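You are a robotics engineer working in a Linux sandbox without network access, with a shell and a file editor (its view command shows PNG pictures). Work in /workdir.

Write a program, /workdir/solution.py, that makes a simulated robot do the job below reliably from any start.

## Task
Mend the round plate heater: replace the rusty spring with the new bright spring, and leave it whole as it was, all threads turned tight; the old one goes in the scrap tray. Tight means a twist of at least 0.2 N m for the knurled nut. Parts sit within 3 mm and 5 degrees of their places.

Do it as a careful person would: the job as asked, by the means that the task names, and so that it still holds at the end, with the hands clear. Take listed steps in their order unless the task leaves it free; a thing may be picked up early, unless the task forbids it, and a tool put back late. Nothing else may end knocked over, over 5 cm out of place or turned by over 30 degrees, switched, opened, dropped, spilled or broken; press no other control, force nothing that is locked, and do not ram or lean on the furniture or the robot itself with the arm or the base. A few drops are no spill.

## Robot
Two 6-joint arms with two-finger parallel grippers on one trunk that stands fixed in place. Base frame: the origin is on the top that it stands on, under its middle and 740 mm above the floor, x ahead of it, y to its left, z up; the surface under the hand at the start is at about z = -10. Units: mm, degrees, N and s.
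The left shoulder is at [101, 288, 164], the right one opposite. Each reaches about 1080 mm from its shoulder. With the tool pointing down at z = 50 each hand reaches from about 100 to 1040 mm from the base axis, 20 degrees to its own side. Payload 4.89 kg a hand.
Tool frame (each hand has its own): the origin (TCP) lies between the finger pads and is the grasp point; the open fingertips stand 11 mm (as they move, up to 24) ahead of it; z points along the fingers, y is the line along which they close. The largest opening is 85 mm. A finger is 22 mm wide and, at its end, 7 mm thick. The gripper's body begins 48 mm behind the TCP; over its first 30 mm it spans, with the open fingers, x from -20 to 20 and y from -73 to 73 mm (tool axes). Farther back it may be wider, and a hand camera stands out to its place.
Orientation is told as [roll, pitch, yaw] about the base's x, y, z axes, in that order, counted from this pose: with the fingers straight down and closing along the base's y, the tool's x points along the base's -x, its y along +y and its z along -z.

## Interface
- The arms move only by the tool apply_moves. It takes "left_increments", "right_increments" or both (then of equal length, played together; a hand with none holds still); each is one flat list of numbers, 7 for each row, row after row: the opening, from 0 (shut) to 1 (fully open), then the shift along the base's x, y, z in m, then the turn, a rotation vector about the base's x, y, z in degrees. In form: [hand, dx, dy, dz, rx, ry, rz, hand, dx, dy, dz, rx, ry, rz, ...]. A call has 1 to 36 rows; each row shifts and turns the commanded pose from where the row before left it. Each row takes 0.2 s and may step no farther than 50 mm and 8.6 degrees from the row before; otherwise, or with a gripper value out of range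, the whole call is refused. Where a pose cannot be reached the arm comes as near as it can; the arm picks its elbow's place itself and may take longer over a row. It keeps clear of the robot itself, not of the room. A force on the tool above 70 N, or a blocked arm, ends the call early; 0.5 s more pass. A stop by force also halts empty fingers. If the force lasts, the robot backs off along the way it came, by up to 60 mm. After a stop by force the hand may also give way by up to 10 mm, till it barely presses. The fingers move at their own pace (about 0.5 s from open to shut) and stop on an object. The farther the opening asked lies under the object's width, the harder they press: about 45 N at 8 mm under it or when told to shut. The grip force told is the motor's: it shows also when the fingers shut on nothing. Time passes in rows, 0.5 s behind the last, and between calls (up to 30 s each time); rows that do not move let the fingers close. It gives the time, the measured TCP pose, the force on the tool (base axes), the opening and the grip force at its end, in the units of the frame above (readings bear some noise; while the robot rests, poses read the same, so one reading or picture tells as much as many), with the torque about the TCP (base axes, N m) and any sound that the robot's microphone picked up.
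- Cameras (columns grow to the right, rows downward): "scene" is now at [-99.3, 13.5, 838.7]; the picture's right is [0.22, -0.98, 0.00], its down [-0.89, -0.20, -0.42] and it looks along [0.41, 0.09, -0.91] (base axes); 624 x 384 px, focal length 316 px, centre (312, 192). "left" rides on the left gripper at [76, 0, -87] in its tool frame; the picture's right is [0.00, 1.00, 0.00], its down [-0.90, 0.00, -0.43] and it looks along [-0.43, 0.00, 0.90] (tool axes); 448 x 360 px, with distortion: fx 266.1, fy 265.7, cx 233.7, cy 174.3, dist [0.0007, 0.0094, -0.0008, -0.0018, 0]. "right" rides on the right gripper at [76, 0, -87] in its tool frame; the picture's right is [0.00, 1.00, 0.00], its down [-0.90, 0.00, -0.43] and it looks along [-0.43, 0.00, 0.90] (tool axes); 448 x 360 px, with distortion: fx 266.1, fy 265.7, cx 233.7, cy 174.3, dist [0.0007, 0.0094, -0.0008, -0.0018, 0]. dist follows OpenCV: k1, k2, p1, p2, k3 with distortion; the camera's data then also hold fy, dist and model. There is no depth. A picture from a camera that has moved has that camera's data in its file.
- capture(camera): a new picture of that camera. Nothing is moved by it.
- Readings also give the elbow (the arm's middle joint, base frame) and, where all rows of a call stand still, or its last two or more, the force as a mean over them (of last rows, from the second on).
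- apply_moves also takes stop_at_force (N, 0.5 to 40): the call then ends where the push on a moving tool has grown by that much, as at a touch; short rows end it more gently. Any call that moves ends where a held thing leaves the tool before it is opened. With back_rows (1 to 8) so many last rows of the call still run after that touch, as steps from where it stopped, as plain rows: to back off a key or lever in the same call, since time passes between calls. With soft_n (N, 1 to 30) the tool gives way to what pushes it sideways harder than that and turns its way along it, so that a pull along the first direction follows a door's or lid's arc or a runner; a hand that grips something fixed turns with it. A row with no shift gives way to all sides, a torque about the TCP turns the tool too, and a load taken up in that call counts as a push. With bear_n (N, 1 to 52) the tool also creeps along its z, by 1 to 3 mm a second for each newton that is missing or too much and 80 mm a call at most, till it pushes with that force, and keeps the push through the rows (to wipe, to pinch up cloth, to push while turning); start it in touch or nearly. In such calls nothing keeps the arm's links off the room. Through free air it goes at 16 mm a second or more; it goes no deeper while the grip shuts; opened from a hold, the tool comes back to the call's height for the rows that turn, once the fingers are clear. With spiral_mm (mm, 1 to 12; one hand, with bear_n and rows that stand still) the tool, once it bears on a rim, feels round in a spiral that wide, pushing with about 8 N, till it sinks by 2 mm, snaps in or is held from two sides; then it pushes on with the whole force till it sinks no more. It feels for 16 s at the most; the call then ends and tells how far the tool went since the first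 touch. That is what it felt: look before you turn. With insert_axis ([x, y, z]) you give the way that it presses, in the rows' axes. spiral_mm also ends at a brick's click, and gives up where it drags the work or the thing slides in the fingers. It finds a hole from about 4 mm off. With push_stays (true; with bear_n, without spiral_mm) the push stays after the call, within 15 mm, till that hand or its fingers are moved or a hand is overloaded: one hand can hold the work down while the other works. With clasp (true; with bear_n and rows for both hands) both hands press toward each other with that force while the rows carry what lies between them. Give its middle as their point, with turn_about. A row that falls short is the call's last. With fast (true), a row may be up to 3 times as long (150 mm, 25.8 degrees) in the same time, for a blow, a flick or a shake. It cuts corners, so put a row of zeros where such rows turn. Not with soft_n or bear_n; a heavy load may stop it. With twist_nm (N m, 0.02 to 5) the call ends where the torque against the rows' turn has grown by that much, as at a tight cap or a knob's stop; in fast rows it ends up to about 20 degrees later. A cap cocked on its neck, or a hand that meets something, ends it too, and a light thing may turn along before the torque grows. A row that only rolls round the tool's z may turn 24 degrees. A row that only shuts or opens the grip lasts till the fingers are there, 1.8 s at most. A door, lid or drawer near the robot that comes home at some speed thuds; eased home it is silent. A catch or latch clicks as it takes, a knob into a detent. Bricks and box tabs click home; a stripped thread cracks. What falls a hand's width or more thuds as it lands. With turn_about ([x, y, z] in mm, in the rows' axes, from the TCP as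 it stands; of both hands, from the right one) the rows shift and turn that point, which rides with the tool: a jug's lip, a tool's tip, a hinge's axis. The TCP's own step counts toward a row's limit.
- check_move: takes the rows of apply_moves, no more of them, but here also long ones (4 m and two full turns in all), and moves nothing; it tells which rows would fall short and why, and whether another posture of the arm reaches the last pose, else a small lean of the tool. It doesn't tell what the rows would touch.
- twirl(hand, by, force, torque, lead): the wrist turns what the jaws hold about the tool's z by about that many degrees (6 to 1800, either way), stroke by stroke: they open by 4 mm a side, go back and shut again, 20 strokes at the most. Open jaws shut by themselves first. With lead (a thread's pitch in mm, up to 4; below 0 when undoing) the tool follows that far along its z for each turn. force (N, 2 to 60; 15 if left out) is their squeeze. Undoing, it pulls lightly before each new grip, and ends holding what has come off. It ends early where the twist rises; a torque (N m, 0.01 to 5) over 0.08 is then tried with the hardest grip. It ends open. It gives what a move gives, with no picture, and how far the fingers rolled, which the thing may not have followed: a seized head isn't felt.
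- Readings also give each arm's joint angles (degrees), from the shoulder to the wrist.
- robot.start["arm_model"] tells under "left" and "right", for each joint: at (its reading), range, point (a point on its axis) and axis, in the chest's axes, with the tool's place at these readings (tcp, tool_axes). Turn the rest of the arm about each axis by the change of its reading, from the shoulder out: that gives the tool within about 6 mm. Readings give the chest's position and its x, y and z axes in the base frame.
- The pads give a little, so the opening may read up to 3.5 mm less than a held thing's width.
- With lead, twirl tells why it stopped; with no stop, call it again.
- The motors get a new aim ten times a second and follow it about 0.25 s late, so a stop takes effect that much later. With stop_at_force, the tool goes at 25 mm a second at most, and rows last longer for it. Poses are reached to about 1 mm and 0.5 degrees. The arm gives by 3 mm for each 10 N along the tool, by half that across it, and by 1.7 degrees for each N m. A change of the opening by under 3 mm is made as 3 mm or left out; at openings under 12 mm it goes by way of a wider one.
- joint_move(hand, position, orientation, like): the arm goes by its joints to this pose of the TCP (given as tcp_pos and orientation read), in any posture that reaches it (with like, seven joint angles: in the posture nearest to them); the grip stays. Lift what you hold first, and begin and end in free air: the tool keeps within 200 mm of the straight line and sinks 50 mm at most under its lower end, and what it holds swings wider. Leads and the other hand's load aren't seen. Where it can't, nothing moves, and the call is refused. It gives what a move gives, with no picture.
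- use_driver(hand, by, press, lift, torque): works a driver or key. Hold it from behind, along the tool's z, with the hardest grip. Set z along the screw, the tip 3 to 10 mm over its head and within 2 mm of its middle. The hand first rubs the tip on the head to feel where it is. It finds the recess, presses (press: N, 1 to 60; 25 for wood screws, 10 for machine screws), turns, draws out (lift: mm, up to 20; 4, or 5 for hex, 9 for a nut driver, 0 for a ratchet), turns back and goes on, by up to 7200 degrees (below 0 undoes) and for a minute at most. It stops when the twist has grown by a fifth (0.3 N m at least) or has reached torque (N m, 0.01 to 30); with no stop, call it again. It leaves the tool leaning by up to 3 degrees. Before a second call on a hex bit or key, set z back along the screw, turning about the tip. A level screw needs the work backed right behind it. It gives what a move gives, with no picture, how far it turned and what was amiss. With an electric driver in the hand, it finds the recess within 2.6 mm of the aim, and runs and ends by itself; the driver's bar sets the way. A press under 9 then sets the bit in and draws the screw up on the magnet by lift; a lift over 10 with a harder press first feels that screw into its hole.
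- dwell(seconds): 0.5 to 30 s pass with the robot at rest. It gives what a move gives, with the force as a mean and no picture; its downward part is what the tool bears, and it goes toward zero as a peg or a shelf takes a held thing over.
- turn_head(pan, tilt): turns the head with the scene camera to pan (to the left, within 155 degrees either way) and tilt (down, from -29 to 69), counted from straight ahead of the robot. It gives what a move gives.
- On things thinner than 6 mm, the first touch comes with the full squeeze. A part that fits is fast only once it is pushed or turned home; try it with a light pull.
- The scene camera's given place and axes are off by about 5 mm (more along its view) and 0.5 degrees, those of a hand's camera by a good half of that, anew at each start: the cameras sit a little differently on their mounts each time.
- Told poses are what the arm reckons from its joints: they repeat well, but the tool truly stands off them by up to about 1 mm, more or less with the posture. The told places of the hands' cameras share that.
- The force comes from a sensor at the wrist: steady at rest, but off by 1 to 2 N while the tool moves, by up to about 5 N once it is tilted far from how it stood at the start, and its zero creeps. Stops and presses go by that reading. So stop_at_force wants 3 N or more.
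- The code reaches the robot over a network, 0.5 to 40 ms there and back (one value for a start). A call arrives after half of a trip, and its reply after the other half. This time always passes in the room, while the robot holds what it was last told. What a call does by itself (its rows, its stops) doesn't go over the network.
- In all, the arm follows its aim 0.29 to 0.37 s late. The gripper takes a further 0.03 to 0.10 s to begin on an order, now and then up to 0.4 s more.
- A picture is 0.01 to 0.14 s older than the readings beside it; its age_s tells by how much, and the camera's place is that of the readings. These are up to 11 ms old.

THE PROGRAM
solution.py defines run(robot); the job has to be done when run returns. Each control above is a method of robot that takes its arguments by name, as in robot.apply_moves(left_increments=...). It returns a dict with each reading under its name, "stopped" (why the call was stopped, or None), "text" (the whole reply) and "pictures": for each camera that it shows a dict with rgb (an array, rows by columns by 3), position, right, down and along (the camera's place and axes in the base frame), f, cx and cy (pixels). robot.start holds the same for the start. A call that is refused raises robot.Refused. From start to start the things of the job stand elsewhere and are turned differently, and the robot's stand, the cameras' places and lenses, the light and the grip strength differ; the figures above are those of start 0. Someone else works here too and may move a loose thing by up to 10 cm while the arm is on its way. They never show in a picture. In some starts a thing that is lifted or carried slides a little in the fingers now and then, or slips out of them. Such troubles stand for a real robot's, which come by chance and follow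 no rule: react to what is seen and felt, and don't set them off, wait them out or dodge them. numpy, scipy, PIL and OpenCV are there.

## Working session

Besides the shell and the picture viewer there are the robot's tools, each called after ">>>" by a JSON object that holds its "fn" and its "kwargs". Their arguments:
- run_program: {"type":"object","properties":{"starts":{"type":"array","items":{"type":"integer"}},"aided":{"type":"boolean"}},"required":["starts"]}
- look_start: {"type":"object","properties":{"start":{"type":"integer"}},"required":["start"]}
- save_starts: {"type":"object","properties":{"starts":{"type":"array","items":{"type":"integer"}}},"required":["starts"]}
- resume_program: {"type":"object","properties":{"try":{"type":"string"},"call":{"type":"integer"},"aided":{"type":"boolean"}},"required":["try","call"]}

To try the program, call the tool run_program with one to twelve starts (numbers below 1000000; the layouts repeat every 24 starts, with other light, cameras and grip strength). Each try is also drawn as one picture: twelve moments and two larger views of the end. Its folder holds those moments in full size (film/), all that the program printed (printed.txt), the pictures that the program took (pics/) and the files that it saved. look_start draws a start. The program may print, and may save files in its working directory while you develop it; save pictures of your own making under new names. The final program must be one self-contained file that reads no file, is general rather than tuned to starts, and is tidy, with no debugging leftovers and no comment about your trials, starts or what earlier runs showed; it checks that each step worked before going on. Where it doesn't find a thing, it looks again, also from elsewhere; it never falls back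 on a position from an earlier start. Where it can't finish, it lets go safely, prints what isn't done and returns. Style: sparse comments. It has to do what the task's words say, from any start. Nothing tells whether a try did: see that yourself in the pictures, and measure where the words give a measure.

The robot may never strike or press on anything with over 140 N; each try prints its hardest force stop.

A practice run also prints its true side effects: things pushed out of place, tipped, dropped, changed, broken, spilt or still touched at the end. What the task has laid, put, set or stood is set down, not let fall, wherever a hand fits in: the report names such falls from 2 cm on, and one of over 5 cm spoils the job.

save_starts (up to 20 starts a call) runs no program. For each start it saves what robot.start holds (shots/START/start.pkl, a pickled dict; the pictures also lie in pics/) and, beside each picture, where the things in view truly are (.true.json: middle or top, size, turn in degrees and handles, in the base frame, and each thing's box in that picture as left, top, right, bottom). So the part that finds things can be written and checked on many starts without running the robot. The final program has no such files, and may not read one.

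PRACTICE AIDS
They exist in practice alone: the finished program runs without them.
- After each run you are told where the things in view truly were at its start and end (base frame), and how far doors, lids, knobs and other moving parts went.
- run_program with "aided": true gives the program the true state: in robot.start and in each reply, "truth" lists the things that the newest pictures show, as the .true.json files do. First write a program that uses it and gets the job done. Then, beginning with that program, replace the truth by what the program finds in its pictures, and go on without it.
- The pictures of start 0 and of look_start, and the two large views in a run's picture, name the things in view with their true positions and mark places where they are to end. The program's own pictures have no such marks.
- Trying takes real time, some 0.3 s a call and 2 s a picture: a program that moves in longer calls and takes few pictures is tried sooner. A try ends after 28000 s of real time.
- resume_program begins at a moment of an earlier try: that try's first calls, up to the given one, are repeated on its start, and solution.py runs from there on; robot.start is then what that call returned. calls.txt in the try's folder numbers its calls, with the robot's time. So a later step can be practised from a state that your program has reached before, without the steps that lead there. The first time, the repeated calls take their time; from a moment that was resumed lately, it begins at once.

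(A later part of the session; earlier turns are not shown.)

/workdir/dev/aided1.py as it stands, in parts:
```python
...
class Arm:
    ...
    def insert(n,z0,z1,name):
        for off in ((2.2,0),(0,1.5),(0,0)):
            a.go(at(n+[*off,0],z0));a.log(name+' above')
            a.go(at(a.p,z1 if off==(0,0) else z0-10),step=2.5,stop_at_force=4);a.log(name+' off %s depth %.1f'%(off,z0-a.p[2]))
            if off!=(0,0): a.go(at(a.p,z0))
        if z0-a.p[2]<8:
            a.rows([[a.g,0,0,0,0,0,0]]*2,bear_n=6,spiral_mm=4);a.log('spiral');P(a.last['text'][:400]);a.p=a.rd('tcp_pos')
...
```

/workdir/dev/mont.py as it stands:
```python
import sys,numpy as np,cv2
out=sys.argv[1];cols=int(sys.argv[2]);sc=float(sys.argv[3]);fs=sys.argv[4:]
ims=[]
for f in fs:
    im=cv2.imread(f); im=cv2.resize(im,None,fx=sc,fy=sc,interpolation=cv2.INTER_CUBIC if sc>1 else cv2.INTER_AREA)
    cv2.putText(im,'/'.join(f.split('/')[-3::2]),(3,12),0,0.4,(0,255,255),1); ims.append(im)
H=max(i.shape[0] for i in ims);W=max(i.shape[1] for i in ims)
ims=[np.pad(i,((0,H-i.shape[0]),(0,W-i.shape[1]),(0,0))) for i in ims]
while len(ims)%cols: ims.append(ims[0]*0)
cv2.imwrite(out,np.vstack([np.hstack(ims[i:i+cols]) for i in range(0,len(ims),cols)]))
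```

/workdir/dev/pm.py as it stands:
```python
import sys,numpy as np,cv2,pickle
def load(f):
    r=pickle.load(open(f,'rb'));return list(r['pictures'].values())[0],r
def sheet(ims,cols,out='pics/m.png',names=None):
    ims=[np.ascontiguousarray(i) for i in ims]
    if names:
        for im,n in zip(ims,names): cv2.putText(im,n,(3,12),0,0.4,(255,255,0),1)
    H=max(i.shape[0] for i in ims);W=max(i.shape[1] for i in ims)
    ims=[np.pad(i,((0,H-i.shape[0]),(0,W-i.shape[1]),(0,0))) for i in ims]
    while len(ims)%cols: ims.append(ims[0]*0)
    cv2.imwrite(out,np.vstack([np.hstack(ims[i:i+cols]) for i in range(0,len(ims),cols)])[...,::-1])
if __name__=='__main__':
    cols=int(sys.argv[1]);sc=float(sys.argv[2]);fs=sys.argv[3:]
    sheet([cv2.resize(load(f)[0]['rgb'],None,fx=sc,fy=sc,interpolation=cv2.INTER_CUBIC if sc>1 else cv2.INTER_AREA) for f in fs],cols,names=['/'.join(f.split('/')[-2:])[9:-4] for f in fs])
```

```bash
cd /workdir; cat shots/19/pics/000_scene.true.json; echo; python3 - <<'E'
import pickle,os,json
seen=set()
for s in sorted(map(int,os.listdir('shots'))):
    f=f'shots/{s}/start.pkl'
    if not os.path.exists(f): continue
    d=pickle.load(open(f,'rb'))
    T=json.load(open(f'shots/{s}/pics/000_scene.true.json'))['things']
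    k=tuple(int(x)//4 for x in T[0]['centre'][:2])
    if k in seen: continue
    seen.add(k)
    I=lambda v:tuple(int(x) for x in v)
    b=[t for t in T if t['name'].startswith('green')];l=[t for t in T if t['name']=='leaflet']
    print(s,I(d['left_tcp_pos']),I(d['left_orientation']),I(d['right_tcp_pos']),I(d['right_orientation']),I(d['head pan, tilt']),[(I(t['centre']),t['yaw']) for t in b+l], [t['name'] for t in T if t['name'][:4] not in ('roun','brig','spri','knur','rust','scra','leaf','gree')])
E
python3 dev/mont.py pics/m.png 3 1 shots/19/pics/000_scene.png shots/19/pics/000_left.png shots/19/pics/000_right.png $(ls runs/003_start19/pics/*scene.png | tail -n +2 | head -6)
```

```text
{"time_s": 0.0, "things": [{"name": "round plate heater", "centre": [-197.0, -99.0, 48.0], "size": [150.0, 160.0, 79.0], "yaw": 78.0, "tilt": 0, "foot_top_z": [8.0, 87.0], "box": [313, 267, 365, 322]}, {"name": "bright spring", "centre": [-56.0, -179.0, 15.0], "size": [19.0, 18.0, 32.0], "yaw": 27.0, "tilt": 0, "foot_top_z": [-1.0, 31.0], "box": [311, 242, 317, 250]}, {"name": "spring bracket", "centre": [-179.0, -103.0, 87.0], "size": [113.0, 102.0, 38.0], "yaw": 78.0, "tilt": 0, "foot_top_z": [68.0, 106.0], "box": [325, 279, 357, 312]}, {"name": "knurled nut", "centre": [-141.0, -111.0, 82.0], "size": [26.0, 26.0, 16.0], "yaw": 78.0, "tilt": 0, "foot_top_z": [74.0, 90.0], "box": [322, 274, 332, 284]}, {"name": "knurled nut", "centre": [-208.0, -51.0, 82.0], "size": [26.0, 26.0, 16.0], "yaw": 78.0, "tilt": 0, "foot_top_z": [74.0, 90.0], "box": [332, 308, 342, 320]}, {"name": "knurled nut", "centre": [-226.0, -139.0, 82.0], "size": [26.0, 26.0, 16.0], "yaw": 78.0, "tilt": 0, "foot_top_z": [74.0, 90.0], "box": [354, 282, 364, 293]}]}
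0 (441, 397, 338) (0, 0, 0) (615, -98, 253) (0, 0, 0) (12, 65) [((325, 13, 2), -92.0), ((618, 20, 123), -94.0)] []
1 (673, 405, 285) (0, 0, 0) (536, -168, 342) (0, 0, 0) (27, 59) [((652, 15, 126), -90.0)] []
2 (577, 258, 314) (0, 0, 0) (523, -200, 345) (0, 0, 0) (-1, 62) [((337, -29, 2), -104.0), ((602, -155, 123), -104.0)] []
3 (611, 401, 357) (0, 0, 0) (532, -176, 337) (0, 0, 0) (31, 58) [((355, 35, 6), -97.0), ((649, -3, 127), -95.0)] []
4 (544, 134, 297) (0, 0, 0) (556, -356, 295) (0, 0, 0) (0, 62) [((280, -35, 3), -80.0), ((578, -21, 125), -79.0)] []
5 (536, 165, 324) (0, 0, 0) (515, -220, 286) (0, 0, 0) (5, 60) [((295, 34, 3), -92.0), ((574, 27, 124), -92.0)] []
6 (506, 243, 275) (0, 0, 0) (553, -228, 288) (0, 0, 0) (4, 61) [((264, 17, 11), -98.0), ((560, -3, 132), -100.0)] []
7 (508, 236, 308) (0, 0, 0) (519, -212, 264) (0, 0, 0) (8, 60) [((360, 57, 11), -93.0), ((646, 37, 132), -92.0)] []
8 (493, 266, 333) (0, 0, 0) (543, -136, 328) (0, 0, 0) (-28, 60) [((321, 31, 10), -104.0), ((633, -18, 131), -99.0)] []
9 (507, 237, 320) (0, 0, 0) (518, -212, 332) (0, 0, 0) (31, 68) [((333, 53, 8), -104.0), ((604, -16, 129), -104.0)] []
10 (531, 179, 315) (0, 0, 0) (566, -198, 261) (0, 0, 0) (-13, 65) [((296, 46, 11), -101.0), ((586, 10, 132), -99.0)] []
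11 (632, 485, 338) (0, 0, 0) (555, -78, 335) (0, 0, 0) (5, 65) [((318, 70, 2), -103.0), ((602, 26, 123), -102.0)] []
12 (527, 191, 255) (0, 0, 0) (558, -295, 336) (0, 0, 0) (-29, 56) [((345, -12, 6), -98.0), ((636, -43, 127), -97.0)] []
13 (486, 279, 320) (0, 0, 0) (566, -203, 303) (0, 0, 0) (-9, 67) [((565, -34, 124), -94.0)] []
14 (594, 393, 275) (0, 0, 0) (540, -151, 335) (0, 0, 0) (7, 63) [((603, 39, 125), -99.0)] []
16 (598, 353, 337) (0, 0, 0) (554, -88, 251) (0, 0, 0) (17, 67) [((312, 37, 2), -102.0), ((620, -3, 123), -98.0)] []
17 (524, 199, 321) (0, 0, 0) (607, -257, 306) (0, 0, 0) (-12, 66) [((582, -65, 130), -78.0)] []
18 (581, 175, 307) (0, 0, 0) (501, -251, 349) (0, 0, 0) (6, 66) [((307, 11, 11), -103.0), ((583, -63, 132), -103.0)] []
19 (471, -47, 254) (0, 0, 0) (463, -632, 294) (0, 0, 0) (-57, 68) [] []
21 (502, 343, 360) (0, 0, 0) (549, -111, 294) (0, 0, 0) (-13, 60) [((361, 68, 8), -99.0), ((635, -14, 129), -98.0)] []
22 (639, 462, 272) (0, 0, 0) (553, -92, 341) (0, 0, 0) (9, 64) [((281, 16, 10), -101.0), ((560, -57, 132), -100.0)] []
23 (616, 223, 300) (0, 0, 0) (509, -236, 323) (0, 0, 0) (-14, 62) [((325, -2, 4), -97.0), ((626, -8, 125), -96.0)] []
39 (600, 294, 315) (0, 0, 0) (539, -157, 271) (0, 0, 0) (-5, 60) [((351, 63, 2), -85.0), ((647, 106, 123), -87.0)] []
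43 (551, 320, 352) (0, 0, 0) (555, -79, 251) (0, 0, 0) (2, 64) [((340, 94, 5), -88.0), ((620, 116, 126), -88.0)] []
1001 (561, 337, 299) (0, 0, 0) (528, -189, 255) (0, 0, 0) (0, 65) [((310, -9, 3), -81.0), ((622, -6, 124), -78.0)] []
2018 (697, 359, 264) (0, 0, 0) (540, -151, 270) (0, 0, 0) (-6, 61) [((349, 19, 10), -104.0), ((614, -106, 131), -104.0)] []
2020 (553, 90, 272) (0, 0, 0) (530, -340, 274) (0, 0, 0) (-33, 59) [((338, -75, 10), -80.0), ((636, -61, 131), -79.0)] []
2023 (642, 382, 330) (0, 0, 0) (543, -137, 297) (0, 0, 0) (2, 63) [((311, 59, 5), -93.0), ((596, 39, 126), -92.0)] []
2036 (511, 329, 318) (0, 0, 0) (544, -136, 271) (0, 0, 0) (4, 67) [((278, 72, 4), -96.0), ((561, 33, 125), -97.0)] []
480014 (527, 188, 284) (0, 0, 0) (515, -219, 357) (0, 0, 0) (9, 67) [((260, 12, 11), -99.0), ((546, -3, 133), -99.0)] []
```

View /workdir/pics/m.png

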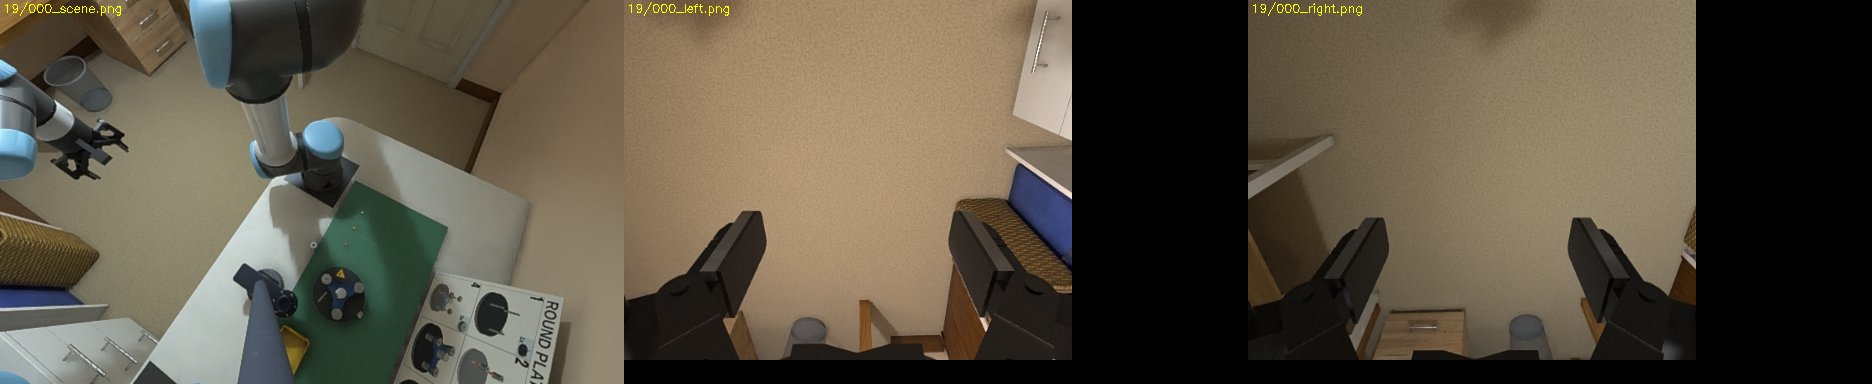

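```bash
mkdir -p /workdir/dev/src && cd /workdir && cat > dev/src/a_vision.py <<'E'
"""Replaces the rusty spring of the round plate heater. Lengths are in mm, angles in degrees."""
from itertools import product

import cv2
import numpy as np
from scipy import ndimage
from scipy.optimize import least_squares
from scipy.spatial.transform import Rotation

UP = np.array([0.0, 0.0, 1.0])


class Trouble(Exception):
    """A step that cannot be finished."""


# Geometry

def turn(vector):
    """Rotation matrix of a rotation vector."""
    return cv2.Rodrigues(np.radians(np.asarray(vector, float)))[0]


def yawed(yaw, pitch=0.0):
    return turn([0, 0, yaw]) @ turn([0, pitch, 0])


def heading(vector):
    return float(np.degrees(np.arctan2(vector[1], vector[0])))


def wrap(angle, period=360):
    return (angle + period / 2) % period - period / 2


def at(point, z):
    return np.array([point[0], point[1], z], float)


def apart(a, b):
    """Level distance."""
    return np.linalg.norm(np.asarray(a)[..., :2] - np.asarray(b)[..., :2], axis=-1)


def compass(count):
    angles = np.linspace(0, 2 * np.pi, count, endpoint=False)
    return np.stack([np.cos(angles), np.sin(angles), np.zeros(count)], axis=1)


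def lattice(half_x, half_y, spacing):
    x, y = np.meshgrid(*(spacing * np.arange(-(half // spacing), half // spacing + 1) for half in (half_x, half_y)))
    return np.dstack([x, y, np.zeros_like(x)])


class Pose:
    def __init__(self, pos, axes=None):
        self.pos = np.array(pos, float)
        self.axes = np.eye(3) if axes is None else axes

    def __call__(self, points):
        return np.asarray(points) @ self.axes.T + self.pos

    def __mul__(self, other):
        return Pose(self(other.pos), self.axes @ other.axes)

    def inverse(self):
        return Pose(-self.pos @ self.axes, self.axes.T)

    def nudged(self, step):
        return Pose(self.pos + step[:3], turn(step[3:6]) @ self.axes)

    def raised(self, rise):
        return Pose(self.pos + rise * UP, self.axes)

    @property
    def yaw(self):
        return heading(self.axes[:, 0])

    @property
    def lean(self):
        return float(np.degrees(np.arccos(min(1.0, abs(self.axes[2, 2])))))


# Vision

def sample(image, pixels):
    """Image values at a two-dimensional array of pixels."""
    return cv2.remap(image, pixels.astype(np.float32), None, cv2.INTER_LINEAR, borderMode=cv2.BORDER_REPLICATE)


class View:
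    """A picture with the geometry of its camera; only its first rows are used, so as to leave out the fingers."""

    def __init__(self, picture, mount=None, rows=None):
        axes = np.stack([picture["right"], picture["down"], picture["along"]], axis=1)
        self.told = Pose(picture["position"], Rotation.from_matrix(axes).as_matrix())
        self.camera = self.told if mount is None else self.told * mount
        self.focal = np.array([picture["f"], picture.get("fy", picture["f"])])
        self.centre = np.array([picture["cx"], picture["cy"]])
        self.dist = np.array(picture.get("dist", np.zeros(5)), float)
        self.rgb = cv2.GaussianBlur(np.asarray(picture["rgb"], np.float32)[:rows], (0, 0), 0.6)
        red, green, blue = cv2.split(self.rgb)
        self.layers = {
            "any": np.dstack([(red + green + blue) / 3, 1.5 * (red - green), (red + green) / 2 - blue]),
            "blue": blue - (red + 2 * green) / 3,
            "yellow": (red + green) / 2 - blue,
            "green": green - red,
            "ungreen": red - green,
        }

    def project(self, points):
        local = (np.asarray(points, float) - self.camera.pos) @ self.camera.axes
        depth = np.maximum(local[..., 2], 1.0)
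        x, y = np.clip(local[..., 0] / depth, -2, 2), np.clip(local[..., 1] / depth, -2, 2)
        k1, k2, p1, p2, k3 = self.dist
        r2 = x * x + y * y
        gain = 1 + r2 * (k1 + r2 * (k2 + r2 * k3))
        u = x * gain + 2 * p1 * x * y + p2 * (r2 + 2 * x * x)
        v = y * gain + p1 * (r2 + 2 * y * y) + 2 * p2 * x * y
        return np.stack([u, v], axis=-1) * self.focal + self.centre

    def slide(self, point, z):
        """The point at the height z that lies on the same line of sight."""
        ray = point - self.camera.pos
        return self.camera.pos + ray * (z - self.camera.pos[2]) / ray[2]

    def shows(self, pixels, margin=2):
        size = np.array(self.rgb.shape[1::-1])
        return np.all((pixels >= margin) & (pixels <= size - 1 - margin), axis=-1)

    def rustiness(self, points):
        red, green, blue = np.median(sample(self.rgb, self.project(points)[None])[0], axis=0)
        return (red - green - abs(green - blue) / 2) / (red + green + blue + 1)

    def greens(self, points):
        """Which of a grid of points are seen as bare green board."""
        rgb = cv2.GaussianBlur(self.rgb, (0, 0), 1.0)
        green = rgb[..., 1] > np.maximum(1.2 * rgb[..., 0], 1.05 * rgb[..., 2]) + 2
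        pixels = self.project(points)
        return self.shows(pixels) & (sample(cv2.erode(green.astype(np.float32), None), pixels) > 0.9)


class Outline:
    """Edge points of a level face, their outward normals, the layer they show in and the wall's depth below."""

    def __init__(self, points, normals, layer="any", wall=0.0, yaws=(0,)):
        self.points, self.normals = np.array(points, float), np.array(normals, float)
        self.layer, self.wall, self.yaws = layer, wall, yaws

    def tripled(self, offset=(0, 0, 0)):
        thirds = [yawed(yaw).T for yaw in (0, 120, 240)]
        return Outline(np.vstack([(self.points + offset) @ third for third in thirds]),
                       np.vstack([self.normals @ third for third in thirds]), self.layer, self.wall, range(0, 120, 3))


def ring(radius, hole=0.0, z=0.0, layer="any", count=40):
    rim, bore = compass(count), compass(count // 2 if hole else 0)
    return Outline(np.vstack([rim * radius, bore * hole]) + z * UP, np.vstack([rim, -bore]), layer)


def polygon(corners, z, layer, count, yaws=(0,)):
    """The corners run anticlockwise."""
    corners = np.array([at(corner, z) for corner in corners])
    sides = np.roll(corners, -1, axis=0) - corners
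    normals = np.cross(sides, UP) / np.linalg.norm(sides, axis=1, keepdims=True)
    return Outline(np.vstack([corners + share * sides for share in np.linspace(0.12, 0.88, count)]),
                   np.tile(normals, (count, 1)), layer, yaws=yaws)


def rectangle(half, z, layer, count=24):
    return polygon(np.array([(1, 1), (-1, 1), (-1, -1), (1, -1)]) * half, z, layer, count, range(0, 180, 5))


def coils():
    """A spring that lies along x."""
    turns = lattice(15, 6, 2).reshape(-1, 3)
    flanks = np.array([(x, side, 0) for x in range(-15, 16, 2) for side in (-1, 1)])
    return Outline(np.vstack([turns, flanks * (1, 9, 0)]), np.vstack([[(1, 0, 0)] * len(turns), flanks * (0, 1, 0)]),
                   yaws=range(0, 180, 6))


def three_arms():
    """The bracket's blue plate, counted from the top of its knob."""
    edge = [((x, side * (16.5 - 0.102 * x), 0), (0.1, side * 0.995, 0))
            for side in (-1, 1) for x in np.linspace(24, 50, 7)]
    for x, radius, ways in ((52, 11.2, compass(24)[np.r_[-5:6]]), (52, -3.75, compass(12)), (0, 24, compass(36)[5:8])):
        edge += [(way * abs(radius) + (x, 0, 0), way * np.sign(radius)) for way in ways]
    return Outline(*zip(*edge), "blue", wall=6.0).tripled((0, 0, -32))


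def sightings(view, outline, centre, reach, least, spacing=1.0):
    """Level poses of an outline round a point, as (score, pose), best first."""
    size = int(apart(outline.points, (0, 0)).max() / spacing) + 2
    grid = centre + lattice(reach + size * spacing, reach + size * spacing, spacing)
    pixels = view.project(grid + outline.points[0, 2] * UP)
    down, across = np.gradient(np.atleast_3d(sample(view.layers[outline.layer], pixels)), axis=(0, 1))
    noise = 3.0 * np.linalg.norm(np.gradient(pixels, axis=0), axis=2) + 1e-3
    power = 2 if outline.layer == "any" else 1  # a doubled angle makes light and dark edges alike
    slope = across + 1j * down
    field = np.sum(slope ** power, axis=2) / (np.sum(abs(slope) ** 2, axis=2) + noise ** 2) ** (power / 2)
    field = (field * view.shows(pixels)).astype(np.complex64)
    best, yaws = np.zeros(field.shape), np.zeros(field.shape)
    for yaw in outline.yaws:
        columns, rows, _ = np.round(outline.points @ yawed(yaw).T / spacing).astype(int).T + size
        stencil = np.zeros((2 * size + 1, 2 * size + 1), np.complex64)
        np.add.at(stencil, (rows, columns), (outline.normals @ yawed(yaw).T @ (1, 1j, 0)) ** power / len(rows))
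        score = sum(cv2.filter2D(part(field).copy(), -1, part(stencil).copy()) for part in (np.real, np.imag))
        best, yaws = np.maximum(best, score), np.where(score > best, yaw, yaws)
    peaks = (best > least) & (best == ndimage.maximum_filter(best, 2 * size)) & (apart(grid, centre) <= reach)
    found = [(score, Pose(pos, yawed(yaw))) for score, pos, yaw in zip(best[peaks], grid[peaks], yaws[peaks])]
    return sorted(found, key=lambda sighting: -sighting[0])


class Edges:
    """The picture edges that lie within reach (pixels) of an outline."""

    def __init__(self, view, outline, pose, reach):
        facing = np.sum((pose.inverse()(view.camera.pos) - outline.points) * outline.normals, axis=1) > 0
        points = outline.points - np.outer(facing * outline.wall, UP)
        pixels = view.project(pose(points))
        along = view.project(pose(points + 0.2 * np.cross(UP, outline.normals))) - pixels
        across = along[:, ::-1] * (-1, 1) / (np.linalg.norm(along, axis=1, keepdims=True) + 1e-9)
        steps = np.arange(-reach - 1, reach + 1.01, 0.25)
        profile = sample(view.layers[outline.layer], pixels[:, None] + steps[:, None] * across[:, None])
        drop = profile[:, :-8] - profile[:, 8:]
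        drop = np.linalg.norm(drop, axis=2) if drop.ndim == 3 else drop
        drop = ndimage.gaussian_filter1d(drop, 1.0, axis=1, mode="nearest")
        best, strength = drop.argmax(axis=1), drop.max(axis=1)
        good = view.shows(pixels, reach + 2) & (best > 0) & (best < drop.shape[1] - 1) & (strength > 3)
        self.view, self.points, self.across = view, points[good], across[good]
        self.pixels = (pixels + steps[4:-4][best, None] * across)[good]
        self.weights = np.minimum(1, strength[good] / 15)

    def misses(self, pose):
        return np.sum((self.view.project(pose(self.points)) - self.pixels) * self.across, axis=1)


def fit(views, outlines, pose, slack, reaches=(4, 2.5, 2)):
    """Fits a pose to edges; slack is how far each of its six values may stray. Gives it with the share of edges met."""
    scales = np.diag(np.array(slack, float))[np.nonzero(slack)]

    def misses(values):
        return np.concatenate([edges.misses(pose.nudged(values @ scales)) for edges in found])

    values = np.zeros(len(scales))
    for reach in reaches:
        found = [Edges(view, outline, pose.nudged(values @ scales), reach) for view, outline in product(views, outlines)]
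        weights = np.concatenate([edges.weights for edges in found])
        values = least_squares(lambda trial: np.append(misses(trial) * weights, trial / 2), values,
                               loss="cauchy", f_scale=reach / 4, max_nfev=15).x
    total = len(views) * sum(len(outline.points) for outline in outlines)
    return pose.nudged(values @ scales), np.sum(abs(misses(values)) < 1.0) / total
E
cat > dev/src/b_things.py <<'E'


# The things of the job; heights count from the top of the green board

TABLE, TRAY_FLOOR, TRAY_RIM, PLATE, BRACKET, STUD_TIP, NUT_TOP, KNOB_TOP = -9, 4, 25, 28, 66, 80, 82, 98
BOARD_HALF, TRAY_HALF = np.array([170, 370]), np.array([55, 42.5])
STUDS = 52 * compass(3)

BOARD_EDGE = rectangle(BOARD_HALF, 0, "green", 60)
TRAY_EDGE = rectangle(TRAY_HALF, TRAY_RIM, "yellow")
PLATE_EDGE = ring(75, z=25, layer="ungreen", count=90)
LABEL = polygon([(15.5, -43), (39.3, -56.3), (39.3, -29.7)], PLATE, "yellow", 13)
NUT_FACE, SPRING_FACE, KNOB_FACE = ring(13.1, 3.45), ring(9.2, 4.7), ring(11.5)
NUT_FACES = NUT_FACE.tripled(at(STUDS[0], NUT_TOP))
ARMS, COILS = three_arms(), coils()
E
cat > dev/lib.py <<'E'
import sys,glob,pickle,json,os,time
sys.path.insert(0,'/workdir/dev')
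from pm import load,sheet
for _f in sorted(glob.glob('/workdir/dev/src/*.py')): exec(compile(open(_f).read(),_f,'exec'))
np.set_printoptions(suppress=True,precision=2,linewidth=200)
def draw(v,outline,pose,sc=1,im=None,col=(255,0,255)):
    if im is None: im=cv2.resize(v.rgb.clip(0,255).astype(np.uint8),None,fx=sc,fy=sc,interpolation=cv2.INTER_CUBIC)
    if outline is not None:
        for p in (v.project(pose(outline.points))+.5)*sc-.5:
            if 0<=p[0]<im.shape[1]-1 and 0<=p[1]<im.shape[0]-1: im[int(round(p[1])),int(round(p[0]))]=col
    return im
def T0(s): return json.load(open(f'/workdir/shots/{s}/pics/000_scene.true.json'))['things']
def named(T,n): return [t for t in T if t['name'].startswith(n)]
E
cat > dev/t5.py <<'E'
from lib import *
for s in sorted(map(int,os.listdir('shots'))):
    f=f'shots/{s}/start.pkl'
    if not os.path.exists(f): continue
    d=pickle.load(open(f,'rb'));T=T0(s)
    v=View(d['pictures']['scene'])
    t=time.time()
    h=sightings(v,PLATE_EDGE,np.zeros(3),700,0.2,3)
    tr=sightings(v,TRAY_EDGE,np.zeros(3),700,0.2,3)
    c=np.mean([t['centre'] for t in named(T,'knur')],axis=0)
    tt=[t for t in T if 'top' in t]
    g=lattice(800,800,4);m=v.greens(g)
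    lab,n=ndimage.label(ndimage.binary_opening(m,iterations=2));sizes=np.bincount(lab.ravel());sizes[0]=0
    r=cv2.minAreaRect(g[sizes[lab]>300][:,:2].astype(np.float32))
    b=named(T,'green')
    print(s,'H %.2f %.2f e%.0f'%(h[0][0],h[1][0] if len(h)>1 else 0,apart(h[0][1].pos,c)),'T %.2f %.2f e%.0f'%(tr[0][0],tr[1][0],apart(tr[0][1].pos,tt[0]['top']) if tt else -1),np.round(r[1]),(np.round(np.array(r[0])-b[0]['centre'][:2]),round(wrap(r[2]-b[0]['yaw'],90),1)) if b else '','%.1f'%(time.time()-t))
E
python3 dev/t5.py | awk 'NR<=30 || NR%3==0'
```

```text
0 H 0.59 0.39 e697 T 0.57 0.48 e520 [723. 327.] (array([9., 9.]), -0.4) 1.0
1 H 0.94 0.43 e512 T 0.58 0.57 e673 [732. 332.]  1.0
2 H 0.63 0.42 e604 T 0.69 0.58 e750 [728. 325.] (array([-7.,  9.]), 0.2) 0.9
3 H 0.92 0.43 e524 T 0.59 0.57 e608 [728. 324.] (array([ 1., -3.]), -0.7) 1.0
4 H 0.61 0.43 e553 T 0.71 0.62 e426 [326. 725.] (array([-5., -4.]), -0.5) 1.0
5 H 0.47 0.43 e556 T 0.67 0.64 e342 [720. 327.] (array([1., 7.]), 0.6) 1.0
6 H 0.45 0.35 e609 T 0.54 0.49 e402 [746. 337.] (array([15.,  3.]), -0.4) 1.0
7 H 0.43 0.40 e135 T 0.68 0.64 e390 [727. 324.] (array([12., -3.]), -0.4) 0.9
8 H 0.46 0.41 e648 T 0.68 0.61 e648 [736. 330.] (array([ 9., -1.]), 0.5) 1.0
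9 H 0.40 0.39 e307 T 0.51 0.51 e685 [738. 333.] (array([14.,  7.]), -0.3) 0.9
10 H 0.51 0.39 e595 T 0.64 0.64 e420 [731. 333.] (array([12.,  1.]), 0.6) 0.9
11 H 0.87 0.48 e511 T 0.66 0.57 e654 [727. 329.] (array([6., 0.]), 0.3) 0.9
12 H 0.51 0.45 e606 T 0.69 0.55 e373 [731. 329.] (array([3., 7.]), -0.1) 0.9
13 H 0.51 0.38 e618 T 0.75 0.58 e493 [721. 324.]  0.9
14 H 0.91 0.49 e517 T 0.66 0.65 e351 [725. 324.]  0.9
16 H 0.91 0.48 e520 T 0.60 0.57 e596 [737. 332.] (array([-2.,  2.]), 0.1) 0.9
17 H 0.70 0.38 e598 T 0.61 0.51 e350 [329. 727.]  0.9
18 H 0.64 0.39 e581 T 0.70 0.65 e580 [731. 329.] (array([12., -8.]), -0.9) 0.9
19 H 0.93 0.45 e528 T 0.63 0.42 e-1 [334. 598.]  0.9
20 H 0.44 0.42 e150 T 0.67 0.65 e671 [727. 325.] (array([-2.,  2.]), -0.8) 0.9
21 H 0.46 0.43 e726 T 0.62 0.60 e622 [737. 334.] (array([ 8., 11.]), 0.3) 0.9
22 H 0.89 0.44 e533 T 0.58 0.55 e712 [729. 329.] (array([6., 1.]), -0.5) 0.9
23 H 0.65 0.39 e575 T 0.59 0.50 e638 [727. 329.] (array([ 6., 13.]), -0.1) 0.9
24 H 0.94 0.55 e483 T 0.61 0.61 e579 [729. 326.] (array([-4., -2.]), -0.9) 1.0
35 H 0.91 0.36 e511 T 0.58 0.57 e471 [735. 331.] (array([ 7., -2.]), 0.3) 0.9
39 H 0.65 0.40 e547 T 0.61 0.56 e687 [329. 728.] (array([17.,  1.]), 0.1) 0.9
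43 H 0.59 0.50 e489 T 0.72 0.71 e483 [326. 730.] (array([-2.,  7.]), -0.2) 0.9
67 H 0.75 0.50 e477 T 0.71 0.69 e498 [329. 727.] (array([ 5., -4.]), 0.1) 1.0
1000 H 0.53 0.39 e673 T 0.63 0.62 e414 [724. 320.]  1.0
1001 H 0.64 0.41 e516 T 0.69 0.60 e660 [327. 726.] (array([-6.,  1.]), -0.2) 1.0
2018 H 0.87 0.45 e561 T 0.55 0.53 e326 [739. 335.] (array([5., 9.]), 0.1) 0.9
2021 H 0.89 0.49 e594 T 0.62 0.62 e704 [722. 327.] (array([  2., -15.]), 0.6) 0.9
2024 H 0.84 0.59 e507 T 0.62 0.61 e418 [733. 330.]  0.9
2027 H 0.80 0.50 e511 T 0.71 0.64 e638 [725. 320.] (array([6., 2.]), 0.7) 0.9
2032 H 0.79 0.42 e507 T 0.53 0.53 e416 [733. 332.] (array([ 8., -3.]), 0.2) 1.0
2035 H 0.85 0.42 e479 T 0.66 0.55 e662 [332. 730.] (array([5., 1.]), -0.2) 1.0
2038 H 0.92 0.54 e537 T 0.74 0.62 e700 [718. 323.]  0.9
480004 H 0.49 0.46 e631 T 0.81 0.62 e423 [327. 721.] (array([-10.,  10.]), -0.5) 0.9
480011 H 0.44 0.40 e537 T 0.71 0.56 e449 [731. 329.] (array([-0.,  1.]), -0.1) 0.9
480015 H 0.66 0.62 e543 T 0.71 0.57 e441 [326. 725.] (array([-6., -9.]), -0.6) 0.8
480019 H 0.52 0.50 e477 T 0.72 0.71 e671 [327. 725.] (array([7., 4.]), 0.1) 0.9
720015 H 0.43 0.37 e112 T 0.63 0.61 e402 [324. 722.] (array([-4.,  3.]), -0.4) 0.9
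```

```bash
cd /workdir && sed -i 's/slope = across + 1j \* down/slope = -across - 1j * down/' dev/src/a_vision.py && python3 dev/t5.py | cut -d'[' -f1 | paste - - - | column -t
```

```text
bash: column: command not found
```

```bash
cd /workdir && python3 dev/t5.py | cut -d'[' -f1 | paste - - -
```

```text
0 H 0.59 0.43 e9 T 0.97 0.46 e12 	1 H 0.67 0.42 e6 T 0.96 0.46 e7 	2 H 0.74 0.47 e12 T 0.97 0.49 e12 
3 H 0.65 0.41 e4 T 0.98 0.51 e4 	4 H 0.75 0.36 e9 T 0.96 0.47 e5 	5 H 0.75 0.46 e8 T 0.98 0.51 e12 
6 H 0.71 0.41 e12 T 0.97 0.46 e9 	7 H 0.53 0.43 e14 T 0.97 0.69 e7 	8 H 0.66 0.42 e6 T 0.95 0.47 e7 
9 H 0.71 0.40 e11 T 0.95 0.45 e12 	10 H 0.70 0.42 e10 T 0.98 0.72 e9 	11 H 0.71 0.32 e3 T 0.97 0.49 e1 
12 H 0.69 0.41 e3 T 0.98 0.49 e3 	13 H 0.67 0.40 e11 T 0.96 0.46 e7 	14 H 0.65 0.44 e6 T 0.98 0.48 e6 
16 H 0.69 0.39 e6 T 0.98 0.57 e6 	17 H 0.71 0.46 e4 T 0.96 0.45 e1 	18 H 0.62 0.40 e10 T 0.83 0.46 e9 
19 H 0.81 0.40 e14 T 0.55 0.45 e-1 	20 H 0.71 0.42 e7 T 0.96 0.73 e7 	21 H 0.76 0.40 e11 T 0.94 0.48 e8 
22 H 0.59 0.40 e5 T 0.94 0.43 e8 	23 H 0.65 0.38 e11 T 0.98 0.74 e13 	24 H 0.68 0.44 e4 T 0.98 0.49 e6 
35 H 0.71 0.34 e1 T 0.95 0.50 e1 	39 H 0.64 0.40 e15 T 0.98 0.44 e14 	43 H 0.65 0.40 e9 T 0.97 0.72 e9 
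67 H 0.67 0.46 e5 T 0.97 0.46 e5 	1000 H 0.66 0.44 e9 T 0.98 0.48 e8 	1001 H 0.69 0.36 e7 T 0.96 0.48 e8 
2016 H 0.67 0.42 e4 T 0.98 0.47 e4 	2017 H 0.66 0.40 e5 T 0.98 0.51 e9 	2018 H 0.72 0.42 e8 T 0.94 0.72 e8 
2019 H 0.65 0.45 e8 T 0.97 0.49 e10 	2020 H 0.74 0.37 e7 T 0.96 0.46 e5 	2021 H 0.69 0.36 e16 T 0.97 0.45 e12 
2022 H 0.71 0.40 e6 T 0.98 0.72 e6 	2023 H 0.63 0.46 e2 T 0.97 0.47 e3 	2024 H 0.63 0.42 e6 T 0.97 0.44 e5 
2025 H 0.69 0.39 e11 T 0.98 0.49 e9 	2026 H 0.63 0.35 e10 T 0.96 0.49 e9 	2027 H 0.72 0.37 e2 T 0.98 0.74 e6 
2029 H 0.70 0.40 e8 T 0.97 0.51 e8 	2030 H 0.63 0.34 e4 T 0.98 0.74 e2 	2032 H 0.63 0.33 e8 T 0.97 0.46 e7 
2033 H 0.67 0.33 e12 T 0.96 0.46 e14 	2034 H 0.68 0.43 e5 T 0.87 0.72 e8 	2035 H 0.65 0.40 e2 T 0.97 0.72 e4 
2036 H 0.68 0.42 e4 T 0.97 0.71 e4 	2037 H 0.75 0.42 e5 T 0.94 0.49 e5 	2038 H 0.72 0.47 e7 T 0.97 0.51 e6 
2039 H 0.68 0.41 e5 T 0.98 0.45 e7 	480001 H 0.73 0.43 e3 T 0.97 0.73 e7 	480004 H 0.77 0.36 e13 T 0.98 0.53 e12 
480006 H 0.72 0.40 e9 T 0.98 0.51 e9 	480009 H 0.72 0.42 e2 T 0.97 0.63 e4 	480011 H 0.69 0.37 e5 T 0.94 0.43 e7 
480013 H 0.75 0.41 e6 T 0.97 0.47 e9 	480014 H 0.69 0.40 e4 T 0.97 0.52 e6 	480015 H 0.69 0.40 e12 T 0.98 0.45 e10 
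480017 H 0.74 0.43 e8 T 0.96 0.49 e7 	480018 H 0.65 0.45 e6 T 0.88 0.73 e8 	480019 H 0.66 0.41 e6 T 0.96 0.73 e7 
480020 H 0.71 0.42 e6 T 0.98 0.49 e6 	480022 H 0.59 0.42 e2 T 0.88 0.45 e1 	720015 H 0.66 0.36 e7 T 0.98 0.46 e9 
720019 H 0.70 0.39 e4 T 0.98 0.68 e6 		
```

```bash
cd /workdir && cat >> dev/lib.py <<'E'
cal9=pickle.load(open('/workdir/dev/cal9.pkl','rb'))
def V9(s,n,rows=200):
    x=cal9[s][0];p,r=load(glob.glob(f'/workdir/runs/009_start{s}/{n}_*')[0]);v=View(p,Pose(x[:3],turn(x[3:])),rows);v.r=r;return v
def H9(s): return Pose(cal9[s][1]-[0,0,82],cal9[s][2])
def rep(S,c):
    hit=[x for x in S if apart(x[1].pos,c)<15];miss=[x for x in S if apart(x[1].pos,c)>=15]
    return ('%.2f e%.1f'%(hit[0][0],apart(hit[0][1].pos,c)) if hit else 'none')+'/%.2f'%(miss[0][0] if miss else 0)
E
cat > dev/t6.py <<'E'
from lib import *
for s in cal9:
    h=H9(s);z=h.pos[2];T=T0(s);sp=np.array(named(T,'bright')[0]['centre'],float)
    o=[]
    for n in ('01','02','34','35'):
        v=V9(s,n)
        S=sightings(v,SPRING_FACE,at(sp,sp[2]+16),250,.1);S2=sightings(v,COILS,at(sp,z+5),250,.1)
        o.append(n+': '+rep(S,sp)+' c '+rep(S2,sp))
    print(s,' | '.join(o));o=[]
    for n in ('11','29'):
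        v=V9(s,n);c=h.pos+[-50,150,0]
        o.append('nut '+rep(sightings(v,NUT_FACE,at(c,z+16),250,.1),c))
    v=V9(s,'27');c=h.pos+[50,-170,0]
    o.append('br '+rep(sightings(v,ARMS,at(c,z+38),250,.1,2),c))
    v=V9(s,'33');c=np.array(named(v.r['truth'],'rusty')[0]['centre'],float)+[0,0,16]
    o.append('rust '+rep(sightings(v,SPRING_FACE,c,100,.1),c)+' %.2f tray %.2f'%(v.rustiness(c+7*compass(16)),v.rustiness(c+25*compass(16)-30*UP)))
    v=V9(s,'29');o.append('%.2f'%v.rustiness(h(STUDS[0]+60*UP)+7*compass(16)))
    v=V9(s,'28');o.append('%.2f'%v.rustiness(h(STUDS[1]+60*UP)+7*compass(16)))
    v=V9(s,'03');o.append('nuts '+rep(sightings(v,NUT_FACES,h.pos,100,.1),h.pos)+' plate '+rep(sightings(v,PLATE_EDGE,h.pos,100,.1,2),h.pos))
    print('    ',' | '.join(o))
E
python3 dev/t6.py
```

```text
0 01: 0.97 e1.0/0.63 c 0.32 e5.7/0.50 | 02: 0.62 e1.0/0.35 c 0.35 e3.2/0.42 | 34: 0.97 e0.0/0.35 c 0.28 e10.3/0.35 | 35: 0.63 e1.0/0.25 c 0.35 e3.2/0.29
     nut 0.74 e0.0/0.33 | nut 0.87 e0.0/0.42 | br 0.50 e2.0/0.00 | rust 0.86 e1.0/0.92 0.17 tray 0.01 | 0.19 | 0.00 | nuts 0.74 e0.0/0.00 plate 0.37 e0.0/0.00
2 01: 0.94 e2.0/0.50 c 0.32 e5.0/0.50 | 02: none/0.36 c none/0.48 | 34: 0.88 e1.4/0.27 c 0.28 e9.4/0.34 | 35: 0.84 e0.0/0.21 c 0.23 e6.4/0.17
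     nut 0.71 e1.0/0.33 | nut 0.93 e1.4/0.43 | br 0.56 e2.0/0.00 | rust 0.80 e1.0/0.32 0.20 tray 0.00 | 0.20 | -0.00 | nuts 0.50 e1.0/0.00 plate 0.35 e0.0/0.00
3 01: 0.94 e1.0/0.64 c 0.28 e1.0/0.45 | 02: 0.98 e1.4/0.41 c 0.30 e7.1/0.48 | 34: 0.96 e2.2/0.39 c 0.25 e8.9/0.43 | 35: 0.57 e1.4/0.27 c 0.34 e5.0/0.29
     nut 0.71 e1.0/0.33 | nut 0.93 e1.0/0.44 | br 0.48 e2.0/0.00 | rust 0.83 e2.2/0.41 0.20 tray 0.01 | 0.19 | 0.01 | nuts 0.52 e0.0/0.00 plate 0.37 e0.0/0.00
5 01: none/0.57 c none/0.35 | 02: 0.91 e1.0/0.42 c 0.32 e1.4/0.32 | 34: 0.92 e1.0/0.39 c none/0.29 | 35: 0.38 e0.0/0.33 c 0.28 e2.0/0.21
     nut 0.59 e1.0/0.42 | nut 0.94 e0.0/0.40 | br 0.47 e2.8/0.00 | rust 0.81 e1.0/0.50 0.15 tray -0.05 | 0.15 | -0.00 | nuts 0.60 e0.0/0.00 plate 0.42 e0.0/0.00
7 01: 0.95 e1.0/0.77 c 0.30 e3.6/0.43 | 02: 0.98 e1.0/0.36 c 0.36 e10.8/0.43 | 34: 0.93 e0.0/0.46 c 0.27 e13.0/0.36 | 35: 0.58 e0.0/0.29 c 0.22 e14.3/0.25
     nut 0.67 e1.4/0.36 | nut 0.74 e1.4/0.38 | br 0.44 e2.0/0.00 | rust 0.83 e1.0/0.32 0.20 tray 0.01 | 0.20 | 0.00 | nuts 0.72 e0.0/0.00 plate 0.36 e0.0/0.00
8 01: 0.94 e0.0/0.69 c 0.34 e9.1/0.46 | 02: 0.96 e0.0/0.46 c none/0.36 | 34: 0.96 e1.0/0.48 c 0.28 e10.4/0.27 | 35: 0.50 e1.0/0.43 c 0.25 e2.2/0.23
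     nut 0.61 e0.0/0.17 | nut 0.91 e1.0/0.35 | br 0.42 e2.0/0.00 | rust 0.76 e0.0/0.33 0.17 tray -0.02 | 0.18 | -0.01 | nuts 0.68 e0.0/0.00 plate 0.40 e0.0/0.00
10 01: none/0.51 c none/0.45 | 02: 0.45 e1.4/0.39 c 0.33 e2.2/0.34 | 34: 0.88 e1.4/0.38 c 0.30 e11.0/0.30 | 35: 0.60 e0.0/0.32 c 0.29 e1.4/0.27
     nut 0.73 e2.0/0.47 | nut none/0.44 | br 0.51 e0.0/0.00 | rust 0.89 e0.0/0.31 0.17 tray -0.01 | 0.16 | -0.00 | nuts 0.80 e0.0/0.00 plate 0.39 e0.0/0.00
16 01: 0.49 e1.0/0.62 c 0.24 e14.3/0.44 | 02: 0.65 e1.0/0.42 c 0.30 e2.2/0.41 | 34: 0.97 e0.0/0.26 c 0.29 e9.8/0.33 | 35: 0.60 e0.0/0.15 c 0.36 e0.0/0.24
     nut 0.72 e0.0/0.36 | nut 0.93 e1.0/0.48 | br 0.54 e2.0/0.00 | rust 0.83 e1.0/0.28 0.17 tray -0.02 | 0.16 | -0.01 | nuts 0.66 e0.0/0.00 plate 0.39 e0.0/0.00
21 01: none/0.70 c none/0.40 | 02: 0.98 e1.0/0.35 c none/0.46 | 34: 0.90 e0.0/0.28 c 0.28 e10.4/0.24 | 35: 0.45 e1.0/0.26 c 0.23 e3.0/0.15
     nut 0.64 e0.0/0.32 | nut 0.95 e1.0/0.39 | br 0.43 e0.0/0.00 | rust 0.68 e2.2/0.30 0.22 tray 0.04 | 0.23 | 0.02 | nuts 0.60 e0.0/0.00 plate 0.37 e0.0/0.00
23 01: 0.96 e1.4/0.72 c 0.32 e2.2/0.52 | 02: 0.96 e1.4/0.40 c 0.37 e2.0/0.35 | 34: 0.96 e1.0/0.27 c 0.30 e9.8/0.21 | 35: 0.75 e1.4/0.17 c 0.29 e4.1/0.25
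     nut 0.72 e1.0/0.33 | nut 0.93 e2.0/0.36 | br 0.46 e0.0/0.00 | rust 0.82 e1.4/0.30 0.19 tray 0.02 | 0.22 | 0.01 | nuts 0.55 e0.0/0.00 plate 0.37 e0.0/0.00
```

```bash
cd /workdir && grep -a -h "left the tool\|held thing" -r runs/009_start16/log.txt runs/009_start16/calls.txt | cut -c1-400 | head -4; grep -a -h "went since" runs/009_start{0,2,7}/log.txt | cut -c130-420 | head -8; head -5 runs/009_start16/calls.txt | cut -c1-300; grep -a -h -o "stopped[^']*" runs/009_start*/calls.txt | sed 's/[0-9]\+/N/g' | sort | uniq -c | sort -rn | cut -c1-300 | head
```

```text
['the left tool went since the first touch: [-1.2, 0.5, -7.6]', 'stopped in row 2 (left hand): it sank and bears again, or is held from two sides; the
he left tool went since the first touch: [-0.3, -0.1, -7.1]', 'stopped in row 2 (left hand): it sank and bears again, or is held from two sides; th
['the left tool went since the first touch: [-1.8, 0.5, -7.6]', 'stopped in row 2 (left hand): it sank and bears again, or is held from two sides; the
.1 ['the left tool went since the first touch: [-0.1, 0.0, 0.0]', 'stopped in row 2 (left hand): it sank and bears again, or is held from two sides; the 
1 3.2 s apply_moves
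2 3.2 s capture
3 6.5 s apply_moves
4 6.5 s capture
5 7.6 s apply_moves
```

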